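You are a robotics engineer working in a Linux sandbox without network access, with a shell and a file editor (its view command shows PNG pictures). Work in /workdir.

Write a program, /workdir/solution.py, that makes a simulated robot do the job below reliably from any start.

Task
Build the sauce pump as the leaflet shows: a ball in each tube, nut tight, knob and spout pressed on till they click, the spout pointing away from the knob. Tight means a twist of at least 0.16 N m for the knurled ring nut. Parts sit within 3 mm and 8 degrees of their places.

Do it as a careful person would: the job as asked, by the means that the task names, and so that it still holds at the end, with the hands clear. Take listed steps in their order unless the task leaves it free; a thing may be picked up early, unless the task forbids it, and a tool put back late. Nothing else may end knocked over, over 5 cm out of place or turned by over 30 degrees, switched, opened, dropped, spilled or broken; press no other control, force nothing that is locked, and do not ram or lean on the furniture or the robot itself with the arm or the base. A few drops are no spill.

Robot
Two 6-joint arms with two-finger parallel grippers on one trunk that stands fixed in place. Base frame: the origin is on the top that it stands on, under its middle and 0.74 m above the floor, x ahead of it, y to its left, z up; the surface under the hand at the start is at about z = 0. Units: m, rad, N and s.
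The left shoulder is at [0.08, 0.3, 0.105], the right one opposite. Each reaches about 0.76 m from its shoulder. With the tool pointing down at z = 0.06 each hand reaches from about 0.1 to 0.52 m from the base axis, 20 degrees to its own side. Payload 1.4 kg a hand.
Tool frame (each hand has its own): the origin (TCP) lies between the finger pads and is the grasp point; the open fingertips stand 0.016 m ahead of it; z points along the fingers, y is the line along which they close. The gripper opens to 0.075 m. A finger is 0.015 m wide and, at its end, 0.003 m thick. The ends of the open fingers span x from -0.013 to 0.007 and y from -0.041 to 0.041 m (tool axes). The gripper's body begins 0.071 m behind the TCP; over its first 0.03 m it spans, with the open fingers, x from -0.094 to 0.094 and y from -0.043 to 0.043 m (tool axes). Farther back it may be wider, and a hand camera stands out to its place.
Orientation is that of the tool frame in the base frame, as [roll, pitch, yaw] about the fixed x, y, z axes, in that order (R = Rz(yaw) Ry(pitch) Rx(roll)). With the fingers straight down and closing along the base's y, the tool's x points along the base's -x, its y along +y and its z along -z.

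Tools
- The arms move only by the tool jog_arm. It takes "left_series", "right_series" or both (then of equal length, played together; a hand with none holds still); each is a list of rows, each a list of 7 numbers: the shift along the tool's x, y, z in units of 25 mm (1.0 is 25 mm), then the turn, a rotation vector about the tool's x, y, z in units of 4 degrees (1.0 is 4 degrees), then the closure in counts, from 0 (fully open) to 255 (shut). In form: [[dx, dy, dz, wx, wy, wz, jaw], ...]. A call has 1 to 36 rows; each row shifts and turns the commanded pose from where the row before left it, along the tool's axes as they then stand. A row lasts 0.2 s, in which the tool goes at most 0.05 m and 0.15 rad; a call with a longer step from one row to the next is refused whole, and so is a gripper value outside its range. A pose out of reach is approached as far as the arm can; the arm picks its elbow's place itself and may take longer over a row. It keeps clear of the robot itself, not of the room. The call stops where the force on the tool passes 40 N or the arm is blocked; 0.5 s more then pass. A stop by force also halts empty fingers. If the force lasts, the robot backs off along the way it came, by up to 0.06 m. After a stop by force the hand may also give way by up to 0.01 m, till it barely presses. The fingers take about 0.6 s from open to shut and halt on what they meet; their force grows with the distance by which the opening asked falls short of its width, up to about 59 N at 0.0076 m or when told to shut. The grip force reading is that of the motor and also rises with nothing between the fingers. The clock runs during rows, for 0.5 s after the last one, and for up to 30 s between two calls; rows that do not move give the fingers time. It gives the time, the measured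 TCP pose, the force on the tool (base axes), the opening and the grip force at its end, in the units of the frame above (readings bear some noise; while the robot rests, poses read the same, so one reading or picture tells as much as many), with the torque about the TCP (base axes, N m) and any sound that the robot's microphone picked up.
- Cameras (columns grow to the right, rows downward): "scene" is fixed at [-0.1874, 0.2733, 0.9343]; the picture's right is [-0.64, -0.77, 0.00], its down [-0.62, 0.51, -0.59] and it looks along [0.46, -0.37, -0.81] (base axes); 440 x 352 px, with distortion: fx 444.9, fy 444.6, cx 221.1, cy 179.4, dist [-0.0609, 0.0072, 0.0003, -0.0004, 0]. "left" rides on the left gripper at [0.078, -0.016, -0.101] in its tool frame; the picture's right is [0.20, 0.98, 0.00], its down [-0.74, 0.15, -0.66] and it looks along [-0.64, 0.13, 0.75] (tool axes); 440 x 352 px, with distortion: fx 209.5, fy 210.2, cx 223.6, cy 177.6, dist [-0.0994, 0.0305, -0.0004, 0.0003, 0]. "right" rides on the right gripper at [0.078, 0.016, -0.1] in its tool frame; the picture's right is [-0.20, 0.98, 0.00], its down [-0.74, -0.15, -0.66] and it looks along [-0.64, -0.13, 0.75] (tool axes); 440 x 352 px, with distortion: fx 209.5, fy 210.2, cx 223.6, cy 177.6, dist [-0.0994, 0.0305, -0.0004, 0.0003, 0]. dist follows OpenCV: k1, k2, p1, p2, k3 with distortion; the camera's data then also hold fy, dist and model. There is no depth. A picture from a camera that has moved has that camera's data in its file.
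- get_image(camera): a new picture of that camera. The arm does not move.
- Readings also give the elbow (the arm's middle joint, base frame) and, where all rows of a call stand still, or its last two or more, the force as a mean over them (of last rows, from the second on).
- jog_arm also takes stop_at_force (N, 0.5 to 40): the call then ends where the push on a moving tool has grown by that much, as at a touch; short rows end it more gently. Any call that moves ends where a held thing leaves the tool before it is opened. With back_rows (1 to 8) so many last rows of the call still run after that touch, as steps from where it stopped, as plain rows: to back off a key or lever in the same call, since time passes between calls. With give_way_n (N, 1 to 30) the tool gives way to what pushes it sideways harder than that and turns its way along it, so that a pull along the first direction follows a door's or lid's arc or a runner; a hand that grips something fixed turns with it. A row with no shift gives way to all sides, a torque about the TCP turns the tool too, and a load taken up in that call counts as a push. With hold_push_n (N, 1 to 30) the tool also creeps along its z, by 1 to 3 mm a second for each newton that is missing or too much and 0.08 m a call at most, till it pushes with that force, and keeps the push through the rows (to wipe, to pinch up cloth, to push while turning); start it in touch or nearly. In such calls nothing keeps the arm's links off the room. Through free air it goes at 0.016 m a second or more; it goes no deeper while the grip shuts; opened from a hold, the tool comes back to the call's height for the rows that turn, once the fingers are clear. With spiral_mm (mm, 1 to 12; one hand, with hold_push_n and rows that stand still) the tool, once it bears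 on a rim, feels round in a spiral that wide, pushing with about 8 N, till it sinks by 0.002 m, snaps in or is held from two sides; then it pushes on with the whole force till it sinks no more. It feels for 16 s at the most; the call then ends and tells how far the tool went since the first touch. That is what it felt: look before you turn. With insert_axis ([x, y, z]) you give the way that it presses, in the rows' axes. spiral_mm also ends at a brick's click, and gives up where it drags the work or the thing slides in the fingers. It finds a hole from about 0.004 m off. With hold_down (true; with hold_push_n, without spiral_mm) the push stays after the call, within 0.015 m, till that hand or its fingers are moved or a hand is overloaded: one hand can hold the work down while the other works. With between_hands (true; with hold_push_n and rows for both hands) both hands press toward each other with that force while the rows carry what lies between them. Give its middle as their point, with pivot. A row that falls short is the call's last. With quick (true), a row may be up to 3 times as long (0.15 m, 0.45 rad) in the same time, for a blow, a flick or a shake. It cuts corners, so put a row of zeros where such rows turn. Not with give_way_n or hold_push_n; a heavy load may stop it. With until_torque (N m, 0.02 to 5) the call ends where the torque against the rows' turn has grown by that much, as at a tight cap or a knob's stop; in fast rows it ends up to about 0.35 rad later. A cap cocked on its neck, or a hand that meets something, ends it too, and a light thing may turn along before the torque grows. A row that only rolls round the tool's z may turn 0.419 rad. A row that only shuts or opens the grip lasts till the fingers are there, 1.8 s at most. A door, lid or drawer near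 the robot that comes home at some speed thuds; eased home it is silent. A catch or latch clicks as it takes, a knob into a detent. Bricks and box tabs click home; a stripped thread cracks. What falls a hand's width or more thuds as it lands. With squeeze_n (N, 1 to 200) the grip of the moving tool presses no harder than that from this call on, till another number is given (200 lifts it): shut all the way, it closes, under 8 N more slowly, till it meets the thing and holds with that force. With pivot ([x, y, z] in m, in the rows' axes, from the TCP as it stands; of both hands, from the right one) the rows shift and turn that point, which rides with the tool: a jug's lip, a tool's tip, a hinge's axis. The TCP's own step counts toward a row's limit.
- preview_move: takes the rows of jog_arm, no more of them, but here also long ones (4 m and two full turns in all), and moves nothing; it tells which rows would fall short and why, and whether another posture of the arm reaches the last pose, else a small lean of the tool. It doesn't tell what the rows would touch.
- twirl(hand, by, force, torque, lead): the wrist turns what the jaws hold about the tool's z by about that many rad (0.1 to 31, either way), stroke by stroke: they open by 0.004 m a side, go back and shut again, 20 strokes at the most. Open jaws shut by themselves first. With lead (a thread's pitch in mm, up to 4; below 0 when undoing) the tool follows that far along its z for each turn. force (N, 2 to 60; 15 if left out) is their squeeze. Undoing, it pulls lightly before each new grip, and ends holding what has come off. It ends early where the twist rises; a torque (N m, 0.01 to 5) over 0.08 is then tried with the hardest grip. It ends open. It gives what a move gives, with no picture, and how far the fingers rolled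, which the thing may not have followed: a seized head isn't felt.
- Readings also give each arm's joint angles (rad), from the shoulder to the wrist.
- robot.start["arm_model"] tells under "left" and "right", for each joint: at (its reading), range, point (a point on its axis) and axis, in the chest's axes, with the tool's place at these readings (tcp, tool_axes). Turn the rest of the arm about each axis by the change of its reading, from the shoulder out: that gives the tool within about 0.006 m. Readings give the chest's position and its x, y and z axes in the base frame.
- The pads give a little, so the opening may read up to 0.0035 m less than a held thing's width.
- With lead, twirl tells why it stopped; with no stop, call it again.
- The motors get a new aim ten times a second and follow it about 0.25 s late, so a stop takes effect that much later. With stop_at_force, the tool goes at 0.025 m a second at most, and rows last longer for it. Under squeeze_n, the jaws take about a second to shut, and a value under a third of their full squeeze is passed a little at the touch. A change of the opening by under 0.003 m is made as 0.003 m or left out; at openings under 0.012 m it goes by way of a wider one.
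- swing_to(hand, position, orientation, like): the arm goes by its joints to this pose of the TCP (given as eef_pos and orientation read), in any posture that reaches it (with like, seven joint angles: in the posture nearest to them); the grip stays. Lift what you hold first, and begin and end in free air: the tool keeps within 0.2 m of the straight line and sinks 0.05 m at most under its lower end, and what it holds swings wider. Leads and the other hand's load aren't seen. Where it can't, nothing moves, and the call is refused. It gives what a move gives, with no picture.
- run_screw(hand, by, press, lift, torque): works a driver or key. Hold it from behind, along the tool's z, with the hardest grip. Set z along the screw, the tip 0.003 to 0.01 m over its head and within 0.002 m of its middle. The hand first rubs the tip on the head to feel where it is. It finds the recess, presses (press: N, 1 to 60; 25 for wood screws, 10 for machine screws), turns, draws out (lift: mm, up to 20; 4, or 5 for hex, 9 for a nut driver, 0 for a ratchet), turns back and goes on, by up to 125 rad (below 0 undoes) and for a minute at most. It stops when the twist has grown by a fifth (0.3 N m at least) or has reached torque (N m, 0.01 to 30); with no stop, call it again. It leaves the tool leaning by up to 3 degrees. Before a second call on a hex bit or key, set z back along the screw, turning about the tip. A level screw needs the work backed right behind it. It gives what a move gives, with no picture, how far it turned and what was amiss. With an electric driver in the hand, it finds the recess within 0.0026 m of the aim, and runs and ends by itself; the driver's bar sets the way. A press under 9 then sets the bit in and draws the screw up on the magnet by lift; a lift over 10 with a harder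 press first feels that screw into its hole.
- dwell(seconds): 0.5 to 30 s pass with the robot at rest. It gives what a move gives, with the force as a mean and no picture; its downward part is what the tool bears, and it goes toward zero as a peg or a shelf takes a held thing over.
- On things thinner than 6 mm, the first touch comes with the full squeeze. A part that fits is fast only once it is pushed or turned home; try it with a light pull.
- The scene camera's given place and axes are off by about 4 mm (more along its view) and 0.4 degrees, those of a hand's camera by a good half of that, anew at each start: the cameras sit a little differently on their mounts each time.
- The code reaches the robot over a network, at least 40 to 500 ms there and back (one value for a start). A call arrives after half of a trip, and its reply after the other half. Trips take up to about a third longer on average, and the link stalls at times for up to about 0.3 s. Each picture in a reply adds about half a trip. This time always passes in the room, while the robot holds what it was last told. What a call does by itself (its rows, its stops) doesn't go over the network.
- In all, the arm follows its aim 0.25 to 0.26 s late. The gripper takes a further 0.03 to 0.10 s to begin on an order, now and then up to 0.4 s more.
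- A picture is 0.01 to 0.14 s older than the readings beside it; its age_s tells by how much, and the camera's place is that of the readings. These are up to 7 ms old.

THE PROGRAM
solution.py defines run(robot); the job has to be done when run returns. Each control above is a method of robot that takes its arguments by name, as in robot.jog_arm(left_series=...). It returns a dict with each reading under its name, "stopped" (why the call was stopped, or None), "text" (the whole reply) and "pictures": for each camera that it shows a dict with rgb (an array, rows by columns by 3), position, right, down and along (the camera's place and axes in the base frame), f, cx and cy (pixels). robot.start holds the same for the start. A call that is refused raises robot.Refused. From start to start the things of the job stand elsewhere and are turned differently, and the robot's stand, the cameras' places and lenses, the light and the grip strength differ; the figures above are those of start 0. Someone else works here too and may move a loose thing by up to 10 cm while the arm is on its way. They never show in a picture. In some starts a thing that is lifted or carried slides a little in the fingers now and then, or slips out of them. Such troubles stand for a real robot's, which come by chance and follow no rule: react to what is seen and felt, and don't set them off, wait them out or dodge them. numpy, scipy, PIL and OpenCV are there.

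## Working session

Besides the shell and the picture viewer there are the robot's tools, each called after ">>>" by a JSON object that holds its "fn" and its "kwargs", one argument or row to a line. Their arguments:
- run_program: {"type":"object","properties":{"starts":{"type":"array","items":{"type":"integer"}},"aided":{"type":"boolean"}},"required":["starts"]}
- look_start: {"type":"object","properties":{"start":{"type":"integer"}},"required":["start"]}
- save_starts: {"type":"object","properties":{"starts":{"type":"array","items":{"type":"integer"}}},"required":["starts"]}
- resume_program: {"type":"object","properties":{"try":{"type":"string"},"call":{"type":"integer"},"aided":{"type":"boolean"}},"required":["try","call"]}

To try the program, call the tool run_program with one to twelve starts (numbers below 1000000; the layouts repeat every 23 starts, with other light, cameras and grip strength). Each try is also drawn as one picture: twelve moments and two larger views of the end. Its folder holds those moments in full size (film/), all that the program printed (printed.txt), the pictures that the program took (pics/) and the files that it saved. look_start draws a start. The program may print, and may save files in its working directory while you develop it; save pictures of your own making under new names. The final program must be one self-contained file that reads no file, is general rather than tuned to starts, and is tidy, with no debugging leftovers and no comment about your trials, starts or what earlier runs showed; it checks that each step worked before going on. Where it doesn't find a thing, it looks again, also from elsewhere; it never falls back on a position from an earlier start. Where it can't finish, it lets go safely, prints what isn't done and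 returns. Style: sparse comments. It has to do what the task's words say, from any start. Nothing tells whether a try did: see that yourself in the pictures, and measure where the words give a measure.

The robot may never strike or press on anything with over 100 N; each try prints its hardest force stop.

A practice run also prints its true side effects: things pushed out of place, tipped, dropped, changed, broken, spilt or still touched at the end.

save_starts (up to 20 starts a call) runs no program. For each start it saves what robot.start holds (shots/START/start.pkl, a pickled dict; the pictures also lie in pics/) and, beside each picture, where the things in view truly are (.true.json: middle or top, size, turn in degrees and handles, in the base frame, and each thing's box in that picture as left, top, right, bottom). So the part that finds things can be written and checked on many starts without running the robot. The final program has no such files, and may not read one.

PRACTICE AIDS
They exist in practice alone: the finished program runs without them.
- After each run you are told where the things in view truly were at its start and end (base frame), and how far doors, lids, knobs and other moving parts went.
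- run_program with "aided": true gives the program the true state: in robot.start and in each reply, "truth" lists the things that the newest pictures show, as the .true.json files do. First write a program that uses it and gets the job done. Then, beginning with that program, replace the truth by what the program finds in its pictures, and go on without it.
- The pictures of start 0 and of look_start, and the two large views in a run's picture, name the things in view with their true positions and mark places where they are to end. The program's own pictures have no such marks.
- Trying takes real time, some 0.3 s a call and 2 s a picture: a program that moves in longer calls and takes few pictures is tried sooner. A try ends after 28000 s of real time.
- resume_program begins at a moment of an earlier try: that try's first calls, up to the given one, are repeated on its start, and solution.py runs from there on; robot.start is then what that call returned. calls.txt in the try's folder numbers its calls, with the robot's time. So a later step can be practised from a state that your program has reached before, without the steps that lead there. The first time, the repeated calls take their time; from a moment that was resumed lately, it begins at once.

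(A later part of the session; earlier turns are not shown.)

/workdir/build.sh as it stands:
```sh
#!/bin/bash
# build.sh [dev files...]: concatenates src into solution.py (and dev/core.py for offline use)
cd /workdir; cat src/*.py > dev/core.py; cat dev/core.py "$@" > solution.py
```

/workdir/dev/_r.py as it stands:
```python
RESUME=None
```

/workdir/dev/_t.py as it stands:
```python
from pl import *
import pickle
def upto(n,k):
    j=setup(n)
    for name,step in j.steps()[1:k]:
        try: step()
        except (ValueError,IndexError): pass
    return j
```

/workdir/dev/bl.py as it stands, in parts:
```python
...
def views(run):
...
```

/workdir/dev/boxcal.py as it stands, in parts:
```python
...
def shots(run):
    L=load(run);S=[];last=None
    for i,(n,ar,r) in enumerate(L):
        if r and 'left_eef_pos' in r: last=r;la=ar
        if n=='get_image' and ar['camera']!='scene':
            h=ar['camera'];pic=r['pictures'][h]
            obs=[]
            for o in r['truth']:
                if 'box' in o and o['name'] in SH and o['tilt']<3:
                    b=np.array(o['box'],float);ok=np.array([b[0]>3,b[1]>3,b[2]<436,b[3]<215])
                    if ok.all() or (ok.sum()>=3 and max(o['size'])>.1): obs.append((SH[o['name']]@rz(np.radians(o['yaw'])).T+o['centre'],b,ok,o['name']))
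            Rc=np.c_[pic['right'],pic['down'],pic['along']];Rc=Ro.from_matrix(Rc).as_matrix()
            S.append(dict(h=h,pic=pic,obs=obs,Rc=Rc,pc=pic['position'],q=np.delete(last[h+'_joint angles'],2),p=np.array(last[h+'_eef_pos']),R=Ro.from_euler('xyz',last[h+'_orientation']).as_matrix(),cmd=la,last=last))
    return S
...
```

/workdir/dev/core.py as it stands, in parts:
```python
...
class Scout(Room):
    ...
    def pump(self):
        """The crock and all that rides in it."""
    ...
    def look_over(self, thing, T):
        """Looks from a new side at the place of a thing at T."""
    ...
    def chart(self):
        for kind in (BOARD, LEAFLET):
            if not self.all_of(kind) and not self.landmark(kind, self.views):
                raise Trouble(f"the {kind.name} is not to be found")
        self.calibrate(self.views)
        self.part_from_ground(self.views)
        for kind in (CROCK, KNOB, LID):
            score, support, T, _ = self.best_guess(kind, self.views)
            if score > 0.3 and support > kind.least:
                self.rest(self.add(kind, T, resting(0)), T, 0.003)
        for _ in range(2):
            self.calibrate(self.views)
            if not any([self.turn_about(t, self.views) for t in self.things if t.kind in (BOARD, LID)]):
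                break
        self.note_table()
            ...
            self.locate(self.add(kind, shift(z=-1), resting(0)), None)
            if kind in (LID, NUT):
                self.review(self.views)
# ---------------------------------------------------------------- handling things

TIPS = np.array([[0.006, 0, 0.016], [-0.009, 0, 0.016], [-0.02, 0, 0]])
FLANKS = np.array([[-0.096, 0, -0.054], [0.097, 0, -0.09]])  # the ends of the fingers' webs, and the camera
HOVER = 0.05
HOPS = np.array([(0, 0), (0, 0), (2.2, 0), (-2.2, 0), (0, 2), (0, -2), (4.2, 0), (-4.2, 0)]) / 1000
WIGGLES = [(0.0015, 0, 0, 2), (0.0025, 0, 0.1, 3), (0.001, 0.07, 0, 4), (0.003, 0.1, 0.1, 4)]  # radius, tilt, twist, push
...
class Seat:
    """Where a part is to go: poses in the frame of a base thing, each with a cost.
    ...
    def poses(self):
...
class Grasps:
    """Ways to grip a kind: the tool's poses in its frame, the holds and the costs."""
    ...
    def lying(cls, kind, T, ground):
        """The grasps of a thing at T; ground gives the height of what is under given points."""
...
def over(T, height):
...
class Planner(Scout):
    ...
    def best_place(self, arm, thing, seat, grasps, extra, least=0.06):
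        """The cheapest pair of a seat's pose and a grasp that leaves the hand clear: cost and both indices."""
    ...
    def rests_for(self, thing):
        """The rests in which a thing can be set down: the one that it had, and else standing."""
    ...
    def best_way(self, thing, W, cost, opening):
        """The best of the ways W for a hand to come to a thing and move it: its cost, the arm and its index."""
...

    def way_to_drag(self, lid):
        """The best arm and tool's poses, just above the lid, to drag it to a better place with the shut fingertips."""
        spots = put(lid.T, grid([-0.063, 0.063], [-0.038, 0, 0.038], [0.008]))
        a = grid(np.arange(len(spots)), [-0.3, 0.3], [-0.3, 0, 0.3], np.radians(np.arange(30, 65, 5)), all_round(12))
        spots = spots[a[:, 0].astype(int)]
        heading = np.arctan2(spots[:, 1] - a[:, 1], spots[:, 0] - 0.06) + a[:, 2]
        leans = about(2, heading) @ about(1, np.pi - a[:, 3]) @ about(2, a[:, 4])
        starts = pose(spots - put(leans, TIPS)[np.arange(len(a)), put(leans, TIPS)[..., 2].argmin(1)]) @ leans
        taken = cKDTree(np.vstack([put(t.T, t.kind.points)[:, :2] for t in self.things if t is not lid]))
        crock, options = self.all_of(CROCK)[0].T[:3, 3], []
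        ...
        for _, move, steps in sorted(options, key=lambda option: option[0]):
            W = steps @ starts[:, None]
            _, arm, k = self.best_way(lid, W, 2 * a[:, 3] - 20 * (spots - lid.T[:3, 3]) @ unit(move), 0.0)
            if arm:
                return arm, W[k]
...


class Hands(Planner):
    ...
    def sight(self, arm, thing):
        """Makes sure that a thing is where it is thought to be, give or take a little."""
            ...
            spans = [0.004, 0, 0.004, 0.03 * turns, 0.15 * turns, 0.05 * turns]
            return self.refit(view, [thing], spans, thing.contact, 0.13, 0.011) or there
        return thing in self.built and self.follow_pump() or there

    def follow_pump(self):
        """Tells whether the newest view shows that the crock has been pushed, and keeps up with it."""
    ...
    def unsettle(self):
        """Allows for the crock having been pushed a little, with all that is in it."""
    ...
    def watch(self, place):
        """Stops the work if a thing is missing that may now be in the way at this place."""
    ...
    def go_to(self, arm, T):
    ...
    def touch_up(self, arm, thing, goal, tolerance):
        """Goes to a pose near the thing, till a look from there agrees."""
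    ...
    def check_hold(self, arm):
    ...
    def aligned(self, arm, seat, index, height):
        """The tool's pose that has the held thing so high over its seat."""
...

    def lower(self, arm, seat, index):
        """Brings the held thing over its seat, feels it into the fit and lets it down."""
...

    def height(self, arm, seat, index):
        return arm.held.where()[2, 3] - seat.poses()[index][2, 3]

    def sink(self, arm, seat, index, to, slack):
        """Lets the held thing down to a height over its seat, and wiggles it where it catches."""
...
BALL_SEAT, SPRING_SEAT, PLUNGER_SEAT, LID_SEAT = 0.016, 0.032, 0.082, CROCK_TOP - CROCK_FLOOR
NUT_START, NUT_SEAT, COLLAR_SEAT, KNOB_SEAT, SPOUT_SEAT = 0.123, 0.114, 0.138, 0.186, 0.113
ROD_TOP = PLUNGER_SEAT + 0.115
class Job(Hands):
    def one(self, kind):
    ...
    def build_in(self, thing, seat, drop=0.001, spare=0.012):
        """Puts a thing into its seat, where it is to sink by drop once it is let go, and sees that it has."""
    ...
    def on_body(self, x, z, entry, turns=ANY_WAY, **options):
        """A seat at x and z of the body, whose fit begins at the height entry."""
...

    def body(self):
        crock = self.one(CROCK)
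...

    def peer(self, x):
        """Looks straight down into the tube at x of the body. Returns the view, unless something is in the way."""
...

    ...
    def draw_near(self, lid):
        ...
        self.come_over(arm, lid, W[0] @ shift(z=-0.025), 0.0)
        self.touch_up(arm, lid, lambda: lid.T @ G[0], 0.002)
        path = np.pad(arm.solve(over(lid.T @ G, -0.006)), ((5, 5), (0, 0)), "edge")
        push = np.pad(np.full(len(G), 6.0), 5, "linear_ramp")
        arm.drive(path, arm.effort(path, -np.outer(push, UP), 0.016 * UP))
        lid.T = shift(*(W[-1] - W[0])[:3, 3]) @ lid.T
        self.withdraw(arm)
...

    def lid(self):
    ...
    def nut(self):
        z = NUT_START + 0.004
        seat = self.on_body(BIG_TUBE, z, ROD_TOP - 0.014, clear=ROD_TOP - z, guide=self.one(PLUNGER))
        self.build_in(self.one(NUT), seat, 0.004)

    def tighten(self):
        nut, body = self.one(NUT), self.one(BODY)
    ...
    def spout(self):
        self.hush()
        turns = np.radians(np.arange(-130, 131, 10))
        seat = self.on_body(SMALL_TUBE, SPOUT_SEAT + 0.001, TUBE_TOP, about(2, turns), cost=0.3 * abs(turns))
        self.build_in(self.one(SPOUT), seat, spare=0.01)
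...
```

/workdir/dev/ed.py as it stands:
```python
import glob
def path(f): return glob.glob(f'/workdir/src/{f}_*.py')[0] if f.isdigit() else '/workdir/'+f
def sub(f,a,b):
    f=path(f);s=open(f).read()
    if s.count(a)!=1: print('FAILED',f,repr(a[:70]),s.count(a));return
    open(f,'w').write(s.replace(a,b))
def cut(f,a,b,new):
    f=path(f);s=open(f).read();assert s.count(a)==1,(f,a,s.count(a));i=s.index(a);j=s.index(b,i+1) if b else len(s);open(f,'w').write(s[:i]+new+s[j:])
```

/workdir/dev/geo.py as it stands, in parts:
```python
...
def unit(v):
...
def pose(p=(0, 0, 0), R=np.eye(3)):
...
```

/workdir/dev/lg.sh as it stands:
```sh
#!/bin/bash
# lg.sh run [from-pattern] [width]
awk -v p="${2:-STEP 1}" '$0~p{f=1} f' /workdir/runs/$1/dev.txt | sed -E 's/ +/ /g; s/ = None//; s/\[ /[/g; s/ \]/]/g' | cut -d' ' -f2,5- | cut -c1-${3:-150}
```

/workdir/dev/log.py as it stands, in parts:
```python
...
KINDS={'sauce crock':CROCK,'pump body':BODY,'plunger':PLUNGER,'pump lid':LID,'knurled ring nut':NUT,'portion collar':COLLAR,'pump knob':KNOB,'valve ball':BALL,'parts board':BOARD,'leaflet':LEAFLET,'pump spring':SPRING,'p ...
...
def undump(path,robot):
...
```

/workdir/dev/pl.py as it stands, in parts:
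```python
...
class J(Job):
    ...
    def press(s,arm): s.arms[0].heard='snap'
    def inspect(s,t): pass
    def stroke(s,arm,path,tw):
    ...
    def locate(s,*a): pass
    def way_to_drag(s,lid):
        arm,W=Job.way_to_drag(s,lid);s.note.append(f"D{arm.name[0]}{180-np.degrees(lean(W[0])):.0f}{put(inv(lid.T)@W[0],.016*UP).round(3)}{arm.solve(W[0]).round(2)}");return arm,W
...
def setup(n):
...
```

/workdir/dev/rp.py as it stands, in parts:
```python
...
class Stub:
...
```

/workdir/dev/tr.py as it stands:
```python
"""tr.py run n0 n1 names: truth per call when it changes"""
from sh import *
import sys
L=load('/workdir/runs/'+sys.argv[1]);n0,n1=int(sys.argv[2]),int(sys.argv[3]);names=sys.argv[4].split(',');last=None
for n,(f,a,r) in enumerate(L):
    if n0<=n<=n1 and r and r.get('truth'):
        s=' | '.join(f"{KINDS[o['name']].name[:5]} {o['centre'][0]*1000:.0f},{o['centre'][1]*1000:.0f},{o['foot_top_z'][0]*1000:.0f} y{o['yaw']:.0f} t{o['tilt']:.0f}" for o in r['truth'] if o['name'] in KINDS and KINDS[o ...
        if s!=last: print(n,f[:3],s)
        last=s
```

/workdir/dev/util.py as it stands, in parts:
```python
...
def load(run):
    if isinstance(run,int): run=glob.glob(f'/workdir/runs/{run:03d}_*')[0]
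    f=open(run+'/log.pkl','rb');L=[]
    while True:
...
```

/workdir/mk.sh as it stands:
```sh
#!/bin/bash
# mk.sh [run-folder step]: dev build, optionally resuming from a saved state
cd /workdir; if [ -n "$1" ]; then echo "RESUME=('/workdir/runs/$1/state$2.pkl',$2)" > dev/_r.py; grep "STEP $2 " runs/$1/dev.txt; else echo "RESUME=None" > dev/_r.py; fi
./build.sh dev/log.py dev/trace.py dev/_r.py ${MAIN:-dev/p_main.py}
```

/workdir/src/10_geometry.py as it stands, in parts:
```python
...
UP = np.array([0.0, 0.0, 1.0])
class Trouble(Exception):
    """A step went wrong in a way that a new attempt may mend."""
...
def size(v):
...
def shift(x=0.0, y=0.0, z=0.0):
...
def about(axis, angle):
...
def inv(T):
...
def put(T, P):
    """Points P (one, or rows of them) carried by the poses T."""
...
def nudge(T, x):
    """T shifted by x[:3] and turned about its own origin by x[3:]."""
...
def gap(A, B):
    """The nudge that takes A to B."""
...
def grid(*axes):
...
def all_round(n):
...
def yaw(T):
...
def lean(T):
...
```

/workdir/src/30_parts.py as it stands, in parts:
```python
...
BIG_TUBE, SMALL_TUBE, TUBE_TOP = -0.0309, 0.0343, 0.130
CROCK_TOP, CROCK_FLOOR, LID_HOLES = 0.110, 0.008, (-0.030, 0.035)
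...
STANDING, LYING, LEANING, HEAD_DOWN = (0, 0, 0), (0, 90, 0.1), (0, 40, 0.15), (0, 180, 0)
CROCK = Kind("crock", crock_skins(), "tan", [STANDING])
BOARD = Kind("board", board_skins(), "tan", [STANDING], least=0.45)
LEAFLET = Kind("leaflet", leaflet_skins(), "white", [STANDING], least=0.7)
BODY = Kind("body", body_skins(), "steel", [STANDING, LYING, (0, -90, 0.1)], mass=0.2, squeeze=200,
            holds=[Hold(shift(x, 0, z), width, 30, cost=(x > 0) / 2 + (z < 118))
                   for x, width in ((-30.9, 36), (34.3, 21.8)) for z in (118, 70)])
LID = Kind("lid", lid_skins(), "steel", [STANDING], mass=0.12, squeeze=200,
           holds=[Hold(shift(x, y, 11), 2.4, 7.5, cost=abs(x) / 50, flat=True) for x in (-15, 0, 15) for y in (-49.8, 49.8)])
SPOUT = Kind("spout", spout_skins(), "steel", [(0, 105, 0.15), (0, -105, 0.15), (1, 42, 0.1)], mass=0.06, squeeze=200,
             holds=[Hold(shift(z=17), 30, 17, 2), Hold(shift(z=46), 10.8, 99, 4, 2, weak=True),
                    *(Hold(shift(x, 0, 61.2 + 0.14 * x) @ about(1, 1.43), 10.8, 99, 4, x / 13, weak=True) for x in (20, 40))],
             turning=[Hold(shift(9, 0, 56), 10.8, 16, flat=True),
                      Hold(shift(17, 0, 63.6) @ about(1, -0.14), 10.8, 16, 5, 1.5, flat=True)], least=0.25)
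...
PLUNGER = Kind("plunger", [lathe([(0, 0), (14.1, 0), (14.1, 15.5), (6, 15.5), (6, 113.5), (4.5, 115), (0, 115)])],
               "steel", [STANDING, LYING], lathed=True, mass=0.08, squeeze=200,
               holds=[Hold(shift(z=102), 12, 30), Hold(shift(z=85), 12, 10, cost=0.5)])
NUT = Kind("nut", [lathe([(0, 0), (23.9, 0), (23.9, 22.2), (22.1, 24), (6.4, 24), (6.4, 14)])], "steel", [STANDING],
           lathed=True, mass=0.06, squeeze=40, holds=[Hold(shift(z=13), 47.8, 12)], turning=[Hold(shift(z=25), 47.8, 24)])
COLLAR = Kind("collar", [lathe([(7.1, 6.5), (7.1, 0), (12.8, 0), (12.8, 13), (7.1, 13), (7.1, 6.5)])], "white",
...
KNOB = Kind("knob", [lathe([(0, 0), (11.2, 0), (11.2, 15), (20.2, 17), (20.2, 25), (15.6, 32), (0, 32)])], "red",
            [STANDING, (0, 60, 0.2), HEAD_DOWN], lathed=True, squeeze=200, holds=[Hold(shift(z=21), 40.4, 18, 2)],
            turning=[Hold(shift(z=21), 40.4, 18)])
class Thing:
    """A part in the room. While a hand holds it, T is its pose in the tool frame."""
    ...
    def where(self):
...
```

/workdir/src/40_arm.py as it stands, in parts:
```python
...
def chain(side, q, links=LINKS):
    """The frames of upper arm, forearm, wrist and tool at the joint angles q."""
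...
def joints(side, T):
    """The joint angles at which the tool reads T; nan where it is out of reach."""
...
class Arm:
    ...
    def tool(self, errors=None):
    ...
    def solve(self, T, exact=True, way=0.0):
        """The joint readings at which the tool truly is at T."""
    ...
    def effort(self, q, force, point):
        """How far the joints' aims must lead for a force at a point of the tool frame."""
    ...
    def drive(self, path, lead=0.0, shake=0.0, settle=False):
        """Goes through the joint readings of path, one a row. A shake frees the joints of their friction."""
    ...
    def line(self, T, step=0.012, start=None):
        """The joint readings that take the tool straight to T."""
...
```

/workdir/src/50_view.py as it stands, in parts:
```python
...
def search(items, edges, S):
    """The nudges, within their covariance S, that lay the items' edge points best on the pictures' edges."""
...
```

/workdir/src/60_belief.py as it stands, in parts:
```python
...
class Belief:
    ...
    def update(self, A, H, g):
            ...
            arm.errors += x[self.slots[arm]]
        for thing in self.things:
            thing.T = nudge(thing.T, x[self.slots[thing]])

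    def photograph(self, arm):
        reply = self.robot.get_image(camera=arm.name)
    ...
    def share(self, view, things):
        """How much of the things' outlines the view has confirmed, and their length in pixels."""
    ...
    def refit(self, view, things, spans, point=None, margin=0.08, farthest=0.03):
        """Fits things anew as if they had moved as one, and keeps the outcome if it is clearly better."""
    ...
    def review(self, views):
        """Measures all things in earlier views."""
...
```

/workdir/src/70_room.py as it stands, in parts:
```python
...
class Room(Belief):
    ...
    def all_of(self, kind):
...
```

```bash
cd /workdir && sed -n 1,119p src/10* | grep -n "def \|^[A-Z]" ; dev/py - <<'E'
from ed import *
cut('85','    def way_to_drag','        taken = cKDTree(np.vstack([put(t.T, t.kind.points)[:, :2] for t in self.things if t is not lid]))','''    def way_to_drag(self, lid):
        """The best arm and tool's poses, just above the lid, to hook the shut fingertips into a hole and drag it."""
        a = grid(LID_HOLES, [-0.3, 0.3], [-0.3, -0.15, 0, 0.15, 0.3], np.radians(np.arange(27, 58, 5)), all_round(12))
        holes = put(lid.T, a[:, :1] * [1, 0, 0])
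        headings = about(2, np.arctan2(holes[:, 1] - a[:, 1], holes[:, 0] - 0.06) + a[:, 2])
        leans = headings @ about(1, np.pi - a[:, 3]) @ about(2, a[:, 4])
        lowest = put(leans, TIPS)[np.arange(len(a)), put(leans, TIPS)[..., 2].argmin(1)]
        starts = pose(holes - lowest + HOOK * UP) @ leans
''')
sub('85','''            W = steps @ starts[:, None]
            _, arm, k = self.best_way(lid, W, 2 * a[:, 3] - 20 * (spots - lid.T[:3, 3]) @ unit(move), 0.0)
''','''            W = steps @ starts[:, None]
            _, arm, k = self.best_way(lid, W, 2 * a[:, 3] - 20 * (holes - lid.T[:3, 3]) @ unit(move), 0.0)
''')
sub('85','''HOVER = 0.05
''','''HOVER, HOOK = 0.05, 0.012
''')
cut('90','        path = np.pad(arm.solve(over(lid.T @ G, -0.006))','        lid.T = shift(','''        down = np.pad(np.ones(len(G) + 4), 5, "linear_ramp")
        path = arm.solve(over(lid.T @ np.pad(G, ((7, 7), (0, 0), (0, 0)), "edge"), -HOOK * down))
        arm.drive(path, arm.effort(path, -np.outer(8 * down, UP), 0.016 * UP))
''')
sub('60','''        for thing in self.things:
            thing.T = nudge(thing.T, x[self.slots[thing]])
''','''        for thing in self.things:
            step, axis = x[self.slots[thing]], thing.T[:3, 2] * thing.kind.lathed
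            thing.T = nudge(thing.T, np.r_[step[:3], step[3:] - axis * (axis @ step[3:])])
''')
# lookahead for the body's way round
cut('90','    def body(self):','    def peer(self','''    def nut_seat(self):
        z = NUT_START + 0.004
        return self.on_body(BIG_TUBE, z, ROD_TOP - 0.014, clear=ROD_TOP - z, guide=self.one(PLUNGER))

    def spout_seat(self):
        turns = np.radians(np.arange(-130, 131, 10))
        return self.on_body(SMALL_TUBE, SPOUT_SEAT + 0.001, TUBE_TOP, about(2, turns), cost=0.3 * abs(turns))

    def prospect(self, T):
        """What the two hardest parts would cost to put on, if the body stood at T."""
        real, total = self.things, 0.0
        parts = [(self.one(NUT), self.nut_seat, PLUNGER, PLUNGER_SEAT), (self.one(SPOUT), self.spout_seat, KNOB, KNOB_SEAT)]
        self.things = [t for t in real if t.kind in (CROCK, BOARD, LEAFLET)] + [Thing(BODY, T)]
        try:
            for thing, seat, kind, z in parts:
                self.things.append(Thing(kind, T @ shift(BIG_TUBE, 0, z)))
                grasps = Grasps.lying(thing.kind, self.rests_for(thing)[0], lambda P: 0 * P[..., 2])
                total += min([20] + [self.best_place(arm, thing, seat(), grasps, grasps.cost)[0] for arm in self.arms if arm.usable])
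        finally:
            self.things = real
        return total

    def body(self):
        crock = self.one(CROCK)
        self.built[:] = [crock]
        T = shift(z=CROCK_FLOOR) @ about(2, np.array([0, np.pi]))
        costs = 2 * np.array([self.prospect(crock.T @ each) for each in T])
        self.build_in(self.one(BODY), Seat(crock, T, 0.025, LID_SEAT, costs - costs.min(), tolerance=0.0012), 0)

''')
cut('90','''        z = NUT_START + 0.004
        seat = self.on_body''','    def tighten','''        self.build_in(self.one(NUT), self.nut_seat(), 0.004)

''')
cut('90','''        turns = np.radians(np.arange(-130, 131, 10))
        seat = self''','    def inspect','''        self.build_in(self.one(SPOUT), self.spout_seat(), spare=0.01)

''')
E
./build.sh; dev/py - <<'E'
from _t import *
for n in (16,2,15,6,0,5):
    j=setup(n);c=j.one(CROCK);t0=time.time()
    print(n,[round(j.prospect(c.T@shift(z=.008)@about(2,a)),1) for a in (0,np.pi)],time.time()-t0)
E
(dev/py pl.py 2 & dev/py pl.py 16; wait)
```

```text
3:The hand cameras fit the outlines of the parts. One Kalman filter holds the parts' places together with the
18:RANDOM = np.random.default_rng(0)
19:UP = np.array([0.0, 0.0, 1.0])
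32:def size(v):
36:def unit(v):
40:def pose(p=(0, 0, 0), R=np.eye(3)):
47:def shift(x=0.0, y=0.0, z=0.0):
51:def about(axis, angle):
61:def inv(T):
66:def put(T, P):
73:def rotation(v):
77:def nudge(T, x):
82:def gap(A, B):
89:def lever(r):
96:def grid(*axes):
100:def all_round(n):
104:def globe(n):
109:def yaw(T):
113:def lean(T):
117:DIRECTIONS = globe(110)
16 [np.float64(21.0), np.float64(4.6)] 1.051265001296997
2 [np.float64(5.4), np.float64(4.6)] 1.3816986083984375
15 [np.float64(4.7), np.float64(4.1)] 1.1492805480957031
6 [np.float64(4.6), np.float64(7.4)] 0.9294674396514893
0 [np.float64(4.7), np.float64(4.2)] 1.2211732864379883
5 [np.float64(4.8), np.float64(4.4)] 1.4361827373504639
2 bod:l52 bal:l22 bal:? spr:l38 plu:l45 lid:Dl57[0.031 0.005 0.012][ 0.1   1.33  0.55  0.29  1.32 -1.74],Dl37[0.03  0.004 0.012][ 0.06  1.18  0.58  0.73  1.52 -1.64],l20~,l5~,l35 nut:l38 nut:R-90l30 fir:l38 sec:l38 kno:l38 kno:R-0l30 spo:l60 spo:P90l15,R-0r42F han: 61
16 bod:r15~,r22 bal:r8 bal:r8 spr:r22 plu:r30 lid:l10~,l30 nut:r30 nut:R-90r12 fir:r30 sec:? kno:r30 kno:R0r30 spo:r22~,l75 spo:P60r15,R0r18F han: 74
```

```bash
cd /workdir && cat > dev/mass.py <<'E'
from rp import *
import re,collections
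class A(Arm):
    def __init__(s,side): s.side=side
D=collections.defaultdict(list)
for f in glob.glob('/workdir/runs/026*')+glob.glob('/workdir/runs/030*')+glob.glob('/workdir/runs/025*'):
    if not os.path.exists(f+'/log.pkl'): continue
    try: L=load(f)
    except Exception: continue
    held=None;prev=None
    for l in open(f+'/dev.txt'):
        m=re.search(r'look (\w+) (\w+).*held T\[(.*?)\]l(\d+)y(-?\d+)',l)
        if m and prev is not None and held and m[2]==held:
            n,b=prev;side=m[1];r=L[n][2]
            if side+'_eef_pos' in r:
                a=A(1. if side=='left' else -1.);q=joints(a.side,pose(r[side+'_eef_pos'],Rotation.from_euler('xyz',r[side+'_orientation']).as_matrix()))
                k={k.name:k for k in KINDS.values()}[held];tr=[o for o in r.get('truth') or [] if KINDS.get(o['name']) is k]
                if tr and abs(b).max()>0:
                    P=put(inv(chain(a.side,q)[3]),np.array(tr[0]['centre']))
                    D[held].append((a.effort(q,UP*9.8,P),b))
        prev=None
        if m: held=m[2]
        if 'release' in l: held=None
        m=re.search(r'^ *(\d+).*reach T.*bias \[(.*?)\]',l)
        if m and held: prev=(int(m[1]),np.array(m[2].split(),float)/1000)
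for k,v in D.items():
    E,B=map(np.array,zip(*v));m=(E*B).sum(0)/(E*E).sum(0).clip(1e-9);print(k,len(v),m.round(3),(E*B).sum()/(E*E).sum(),(B.std(0)*1000).round(),(B.mean(0)*1000).round())
E
sed -i 's/^import re,collections/import re,collections,os/' dev/mass.py; dev/py mass.py
```

```text
body 75 [0.    0.247 0.335 0.153 0.257 0.058] 0.20831590300891714 [ 3.  4.  7. 11. 14.  3.] [ -1.  -9. -12.  -8.   3.  -2.]
ball 67 [ 0.     0.042  0.111 -0.04  -0.005  0.048] 0.007876575967488504 [3. 4. 8. 5. 3. 3.] [-0. -2. -4.  2.  0. -2.]
spring 64 [ 0.     0.028  0.02  -0.051 -0.002  0.171] -0.016932753787873626 [ 4.  9. 10. 14.  9.  5.] [-0. -1. -0.  0. -1. -2.]
plunger 58 [ 0.     0.067 -0.015 -0.043 -0.182  0.445] -0.016443982528876758 [ 4.  7. 11.  6.  3.  3.] [-0. -3.  1.  2.  1. -2.]
lid 81 [0.    0.072 0.032 0.028 0.012 0.085] 0.03401069951723634 [5. 5. 6. 4. 3. 4.] [ 1. -3. -1. -2.  2.  0.]
nut 67 [ 0.     0.111  0.043  0.055  0.102 -0.278] 0.0685206212154685 [ 5.  6. 10.  6.  4.  4.] [ 1. -4. -2. -4.  3.  0.]
collar 85 [ 0.     0.11  -0.006  0.022  0.014 -0.031] 0.011352652516165887 [10. 10. 16. 12.  7.  9.] [ 2. -3. -1.  1.  1. -1.]
knob 47 [ 0.     0.132 -0.021  0.026  0.086 -0.327] 0.03763440611999809 [ 9.  8. 14. 11.  6.  7.] [-1. -5.  1. -1. -1. -1.]
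spout 74 [ 0.     0.094  0.008  0.01  -0.008  0.297] 0.011599560606509584 [14. 13.  8. 16.  7. 25.] [ 6. -7.  0. -2.  2.  8.]
```

```bash
cd /workdir && dev/py - <<'E'
from ed import *
sub('30','(0, -90, 0.1)], mass=0.2,','(0, -90, 0.1)], mass=0.38,')
sub('30','[STANDING], mass=0.12,','[STANDING], mass=0.14,')
sub('30','lathed=True, mass=0.06, squeeze=40','lathed=True, mass=0.1, squeeze=40')
sub('90','costs = 2 * np.array(','costs = 1.5 * np.array(')
cut('85','    def lower(self','    def height(self','''    def check_seat(self, arm, seat, index):
        """Looks at the held thing and at what it goes into. Tells whether the view shows that it is there."""
        self.check_hold(arm)
        planned = seat.poses()[index]
        if seat.base is not None and self.follow_pump() and size(gap(planned, seat.poses()[index])[:3]) > 0.012:
            raise Trouble("the crock is not quite where it was")
        self.watch(planned[:3, 3])
        return seat.base is None or self.share(self.views[-1], self.pump())[0] > 0.22

    def lower(self, arm, seat, index):
        """Brings the held thing over its seat, feels it into the fit and lets it down."""
        seat.aside, crock = np.zeros(2), self.built[0]
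        for last in (False, True):
            self.go_to(arm, self.aligned(arm, seat, index, seat.clear + 0.012))
            if self.check_seat(arm, seat, index) or last:
                break
            self.look_over(crock, crock.T)
            self.follow_pump()
            self.watch(crock.T[:3, 3])
        if seat.clear > seat.entry + 0.01:
            self.touch_up(arm, arm.held, lambda: self.aligned(arm, seat, index, seat.clear + 0.006), 0.002)
        for hop in HOPS:
            seat.aside = about(2, yaw(arm.tool()))[:2, :2] @ hop
            self.touch_up(arm, arm.held, lambda: self.aligned(arm, seat, index, seat.entry + 0.005), seat.tolerance)
            if self.sink(arm, seat, index, max(seat.entry - 0.007, 0), 0.003) and self.sink(arm, seat, index, 0, 0.006):
                return
            arm.drive(arm.line(self.aligned(arm, seat, index, seat.entry + 0.008), 0.005), shake=1.0)
            self.unsettle()
            self.check_seat(arm, seat, index)
        raise Trouble(f"the {arm.held.kind.name} does not go in")

''')
sub('85','''            return self.refit(view, [thing], spans, thing.contact, 0.13, 0.011) or there
        return thing in self.built and self.follow_pump() or there
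''','''            there = self.refit(view, [thing], spans, thing.contact, 0.13, 0.011) or there
            return there is False and turns and self.find_swung(view, thing) or there
        return thing in self.built and self.follow_pump() or there

    def find_swung(self, view, thing):
        """Finds a held thing again that has swung far round between the pads."""
        before, pads = thing.T, shift(*thing.contact)
        for angle in (0.3, -0.3, 0.55, -0.55, 0.8, -0.8, 1.05, -1.05):
            thing.T = pads @ about(1, angle) @ inv(pads) @ before
            if self.refit(view, [thing], [0.005, 0, 0.005, 0.1, 0.15, 0.1], thing.contact, 0.2, 0.015):
                return True
        thing.T = before
        return False
''')
sub('80','''            if kind in (LID, NUT):
                self.review(self.views)''','''            if kind in (LID, NUT):
                self.review(self.views)
        with contextlib.suppress(Trouble):
            self.look_over(self.things[2], self.things[2].T)''')
E
./build.sh; dev/py - <<'E'
from rp import *
import time
L=load('/workdir/runs/030_start108')
for tp,n in (('trouble60',64),('trouble72',75),('trouble60',66)):
    st=Stub(L);j=undump(f'/workdir/runs/030_start108/{tp}.pkl',st);st.next=L[n][2];arm=j.arms[1]
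    b=arm.held;T0=b.T;t0=time.time()
    print(j.sight(arm,b),j.share(j.views[-1],[b]),(gap(T0,b.T)*[1000,1000,1000,57,57,57]).round(),np.degrees(lean(b.where())),np.degrees(yaw(b.where())),time.time()-t0)
E
```

```text
True (np.float64(0.6498531957669774), np.float64(693.63798200396)) [ 45.  -6. -71. -11.  46. -11.] 45.51209867598585 -135.41954919510147 1.8804869651794434
True (np.float64(0.6672794384678643), np.float64(713.3935996675182)) [ 44.  -6. -65. -11.  43. -11.] 42.75134147338092 -136.60314764275475 1.8542416095733643
True (np.float64(0.559327285481162), np.float64(724.9330748384932)) [ 43.  -6. -64. -11.  43. -11.] 43.13981812719488 -70.1448956250473 1.9115829467773438
```

```bash
cd /workdir && dev/py - <<'E'
from ed import *
sub('80','''        with contextlib.suppress(Trouble):
            self.look_over(self.things[2], self.things[2].T)''','''        crock = self.all_of(CROCK)[0]
        with contextlib.suppress(Trouble):
            self.look_over(crock, crock.T)''')
E
./mk.sh 030_start117 6
```

```text
 233  526.7  91.7  ==== STEP 6 lid
```

>>> {"fn": "resume_program", "kwargs": {
  "try": "030_start117",
  "call": 233,
  "aided": true
}}

```text
start 117: the program ran to its end; ended at 586 s after 22 calls; force stops 0; side effects: none; picture: runs/031_start117/film.png
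truly, at the start (base frame, m): sauce crock middle [0.491, 0.14, 0.055], turned -137.0 degrees; pump body middle [0.688, 0.406, 0.065], turned -103.0 degrees; valve ball middle [0.346, 0.283, 0.007], turned 72.0 degrees; pump spring middle [0.158, 0.259, 0.025], turned -152.0 degrees; plunger middle [0.639, 0.244, 0.058], turned 164.0 degrees; pump lid middle [0.824, 0.197, 0.009], turned 120.0 degrees; portion collar middle [0.325, -0.044, 0.007], turned -8.0 degrees; portion collar middle [0.375, 0.214, 0.007], turned 76.0 degrees; knurled ring nut middle [0.486, 0.305, 0.012], turned -125.0 degrees; pump knob middle [0.368, 0.011, 0.016], turned -135.0 degrees; pump spout middle [0.245, 0.311, 0.013], turned -150.0 degrees; parts board middle [0.217, 0.067, 0.014], turned -158.0 degrees; leaflet middle [0.543, -0.142, 0.133], turned -165.0 degrees
truly, at the end (base frame, m): sauce crock middle [0.491, 0.14, 0.055], turned -137.0 degrees; pump body middle [0.492, 0.141, 0.073], turned -135.0 degrees; plunger middle [0.514, 0.163, 0.148], turned 154.0 degrees; pump lid middle [0.835, 0.188, 0.009], turned 122.0 degrees; portion collar middle [0.325, -0.044, 0.007], turned -8.0 degrees; portion collar middle [0.375, 0.214, 0.007], turned 76.0 degrees; knurled ring nut middle [0.486, 0.305, 0.012], turned -125.0 degrees; pump knob middle [0.368, 0.011, 0.016], turned -135.0 degrees; pump spout middle [0.245, 0.311, 0.013], turned -150.0 degrees; leaflet middle [0.543, -0.142, 0.133], turned -165.0 degrees; parts board middle [0.217, 0.067, 0.014], turned -158.0 degrees
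failed lid
cpu 27 calls 22 ['6:left arm does not reach', '6:left arm does not reach', '6:lid is out of reach', '6:lid is out of reach', '6:lid is out of reach', '6:lid is out of reach', '6:lid is out of reach', '6:lid is out of reach']
```

```bash
cd /workdir && dev/lg.sh 031_start117 "STEP 6" 150 | head -24; dev/py tr.py 031_start117 0 600 lid; dev/py - <<'E'
from rp import *
L=load('/workdir/runs/031_start117')
for n,(f,a,r) in enumerate(L[:12]):
    if 'left_eef_pos' in r: print(n,f,len(a.get('left_series',[])),r['left_eef_pos'],joints(1.,pose(r['left_eef_pos'],Rotation.from_euler('xyz',r['left_orientation']).as_matrix())).round(2),r['left_ft_force'],r.get('stopped'))
E
```

```text
0 ==== STEP 6 lid
0 > draw_near lid
2 REFIT lid 0.34>0.60 [2.2 -0.3 -0.1 -0. -0. -0.7]
2 look left lid = True lid+34/1.6mm P0
6 reach T[794. 217.6 20.4]l123y-88 0.002 miss [-0.7 -0.8 1.2] bias [2. -27. 42. -23. 0. 1.]
7 REFIT lid 0.39>0.63 [3.5 -5.1 -0. 0. 0. 0.4]
7 look left lid = True lid+39/4.5mm P0
11 reach T[797.9 212.5 20.3]l123y-87 0.002 miss [1. -0.3 2.7] bias [3. -35. 56. -27. 1. -1.]
12 REFIT lid 0.47>0.65 [1. -0.7 -0. 0. 0.1 0.4]
12 look left lid = True lid+47/0.9mm P0
12 !! reach the left arm does not reach
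12 TROUBLE the left arm does not reach
13 > draw_near lid
16 look left lid = True lid+63/4.4mm P0
20 reach T[797. 221.3 20.4]l123y67 0.002 miss [1.2 0.1 5.1] bias [3. -27. 49. -26. 0. 1.]
21 REFIT lid 0.29>0.63 [6.8 -2.8 0. 0. 0.1 2.4]
21 look left lid = True P0
21 !! reach the left arm does not reach
21 TROUBLE the left arm does not reach
22 > draw_near lid
22 !! draw_near the lid is out of reach
22 TROUBLE the lid is out of reach
22 > draw_near lid
22 !! draw_near the lid is out of reach
0 sta lid 824,197,0 y120 t0
4 jog lid 826,195,0 y120 t0
5 jog lid 826,194,0 y120 t0
9 jog lid 827,193,0 y120 t0
17 jog lid 829,192,0 y120 t0
18 jog lid 830,191,0 y121 t0
19 jog lid 834,189,0 y122 t0
20 jog lid 835,188,0 y122 t0
0 start 0 [0.488, 0.1706, 0.2326] [ 0.3   0.32  1.1   1.07  1.6  -0.  ] [-0.1, 0.2, -2.4] None
1 jog_arm 31 [0.7702, 0.2141, 0.0504] [0.09 1.1  0.92 0.08 1.71 1.65] [-1.5, 0.3, 1.8] None
3 jog_arm 13 [0.7941, 0.2166, 0.0307] [0.08 1.32 0.56 0.23 1.7  1.64] [-7.0, 1.1, -0.2] None
4 jog_arm 11 [0.791, 0.2176, 0.0196] [0.08 1.31 0.62 0.19 1.7  1.65] [-0.2, -0.1, -0.7] None
5 jog_arm 11 [0.7921, 0.2167, 0.0325] [0.08 1.29 0.6  0.22 1.7  1.64] [-6.7, -0.1, -0.9] None
6 jog_arm 11 [0.7927, 0.2172, 0.0284] [0.08 1.3  0.61 0.2  1.69 1.65] [-1.2, -0.1, 0.0] None
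8 jog_arm 11 [0.796, 0.2146, 0.0252] [0.09 1.35 0.5  0.26 1.71 1.65] [6.1, -0.6, -2.6] None
9 jog_arm 11 [0.7975, 0.2151, 0.0369] [0.09 1.35 0.49 0.27 1.71 1.65] [-17.4, 1.6, 0.6] None
10 jog_arm 11 [0.7959, 0.2113, 0.0254] [0.09 1.35 0.51 0.25 1.72 1.65] [-2.9, 0.3, -0.5] None
11 jog_arm 11 [0.7952, 0.2146, 0.0265] [0.09 1.34 0.52 0.26 1.72 1.65] [-1.9, 0.2, -0.8] None
```

```bash
cd /workdir && dev/py - <<'E'
from ed import *
cut('90','        self.touch_up(arm, lid, lambda: lid.T @ G[0], 0.002)','        down = np.pad','''        arm.drive(arm.line(lid.T @ G[0], 0.006))
''')
sub('85','''        holes = put(lid.T, a[:, :1] * [1, 0, 0])
        headings = about(2, np.arctan2(holes[:, 1] - a[:, 1], holes[:, 0] - 0.06) + a[:, 2])
''','''        holes = put(lid.T, a[:, :1] * [1, 0, 0]) - [0.003, 0, 0]
        headings = about(2, np.arctan2(holes[:, 1] - a[:, 1], holes[:, 0] - 0.06) + a[:, 2])
''')
E
./mk.sh 030_start117 6; grep -n "def draw_near" -A16 src/90*
```

```text
 233  526.7  91.7  ==== STEP 6 lid
201:    def draw_near(self, lid):
202-        arm, W = self.way_to_drag(lid)
203-        G = inv(lid.T) @ W
204-        self.come_over(arm, lid, W[0] @ shift(z=-0.025), 0.0)
205-        arm.drive(arm.line(lid.T @ G[0], 0.006))
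206-        down = np.pad(np.ones(len(G) + 4), 5, "linear_ramp")
207-        path = arm.solve(over(lid.T @ np.pad(G, ((7, 7), (0, 0), (0, 0)), "edge"), -HOOK * down))
208-        arm.drive(path, arm.effort(path, -np.outer(8 * down, UP), 0.016 * UP))
209-        lid.T = shift(*(W[-1] - W[0])[:3, 3]) @ lid.T
210-        self.withdraw(arm)
211-        self.look(arm)
212-        self.locate(lid, self.views[-1], (lid.T[:3, 3], 0.13))
213-
214-    def lid(self):
215-        lid = self.one(LID)
216-        for _ in range(4):
217-            if lid.hand is None and size(abs(lid.T[:2, 3]) - [0.06, 0.3]) > 0.52 and self.lid_cost(lid, lid.T) > 7:
```

>>> {"fn": "resume_program", "kwargs": {
  "try": "030_start117",
  "call": 233,
  "aided": true
}}

```text
start 117: the program ran to its end; ended at 1464 s after 469 calls; force stops 0; side effects: none; picture: runs/032_start117/film.png
truly, at the start (base frame, m): sauce crock middle [0.491, 0.14, 0.055], turned -137.0 degrees; pump body middle [0.688, 0.406, 0.065], turned -103.0 degrees; valve ball middle [0.346, 0.283, 0.007], turned 72.0 degrees; pump spring middle [0.158, 0.259, 0.025], turned -152.0 degrees; plunger middle [0.639, 0.244, 0.058], turned 164.0 degrees; pump lid middle [0.824, 0.197, 0.009], turned 120.0 degrees; portion collar middle [0.325, -0.044, 0.007], turned -8.0 degrees; portion collar middle [0.375, 0.214, 0.007], turned 76.0 degrees; knurled ring nut middle [0.486, 0.305, 0.012], turned -125.0 degrees; pump knob middle [0.368, 0.011, 0.016], turned -135.0 degrees; pump spout middle [0.245, 0.311, 0.013], turned -150.0 degrees; parts board middle [0.217, 0.067, 0.014], turned -158.0 degrees; leaflet middle [0.543, -0.142, 0.133], turned -165.0 degrees
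truly, at the end (base frame, m): sauce crock middle [0.491, 0.14, 0.055], turned -138.0 degrees; pump body middle [0.491, 0.141, 0.073], turned -140.0 degrees; plunger middle [0.515, 0.161, 0.148], turned 148.0 degrees; pump lid middle [0.492, 0.141, 0.119], turned -139.0 degrees; portion collar middle [0.515, 0.161, 0.166], turned 35.0 degrees; portion collar middle [0.515, 0.16, 0.153], turned 80.0 degrees; knurled ring nut middle [0.514, 0.161, 0.134], turned -151.0 degrees; pump knob middle [0.515, 0.161, 0.209], turned -108.0 degrees; pump spout middle [0.44, 0.098, 0.158], turned -139.0 degrees; leaflet middle [0.543, -0.142, 0.133], turned -165.0 degrees; parts board middle [0.217, 0.067, 0.014], turned -158.0 degrees
cpu 54 calls 469 []
```

```bash
cd /workdir && ls && cat build.sh mk.sh && wc -l src/* && ls dev
```

```text
build.sh
dev
mk.sh
pics
runs
shots
solution.py
src
start0
v
#!/bin/bash
# build.sh [dev files...]: concatenates src into solution.py (and dev/core.py for offline use)
cd /workdir; cat src/*.py > dev/core.py; cat dev/core.py "$@" > solution.py
#!/bin/bash
# mk.sh [run-folder step]: dev build, optionally resuming from a saved state
cd /workdir; if [ -n "$1" ]; then echo "RESUME=('/workdir/runs/$1/state$2.pkl',$2)" > dev/_r.py; grep "STEP $2 " runs/$1/dev.txt; else echo "RESUME=None" > dev/_r.py; fi
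./build.sh dev/log.py dev/trace.py dev/_r.py ${MAIN:-dev/p_main.py}
   119 src/10_geometry.py
   101 src/20_shapes.py
   137 src/30_parts.py
   265 src/40_arm.py
   270 src/50_view.py
   209 src/60_belief.py
   161 src/70_room.py
   408 src/80_find.py
   525 src/85_hands.py
   388 src/90_job.py
  2583 total
_m.py
_r.py
_t.py
ba.py
ba2.py
ba7.pkl
ba7b.pkl
bl.py
bl2.py
boxcal.py
cal_cache.py
core.py
crops.py
e1.py
e2.py
ed.py
em.py
em2.py
em7.pkl
fake.py
fallback_029.py
fg.py
fing.py
fing2.py
fr.py
fr2.py
geo.py
gl.py
h1.py
h2.py
h3.py
hx.py
hx2.py
ie.py
kin.py
lead.py
lg.sh
log.py
mass.py
ms.py
mv.py
p_dith.py
p_exp.py
p_fric.py
p_grip.py
p_main.py
p_press.py
p_self.py
p_survey.py
pe.py
pl.py
poses7.pkl
pro.py
py
rp.py
rv.py
s1.py
s2.py
s3.py
s4.py
s5.py
s6.py
s7.py
sc.py
sh.py
shapes0.py
sl.py
sp.py
sp2.pkl
sp2.py
spb.py
spf.py
t1.py
t2.py
tr.py
trace.py
util.py
x_knob.py
x_nut.py
```

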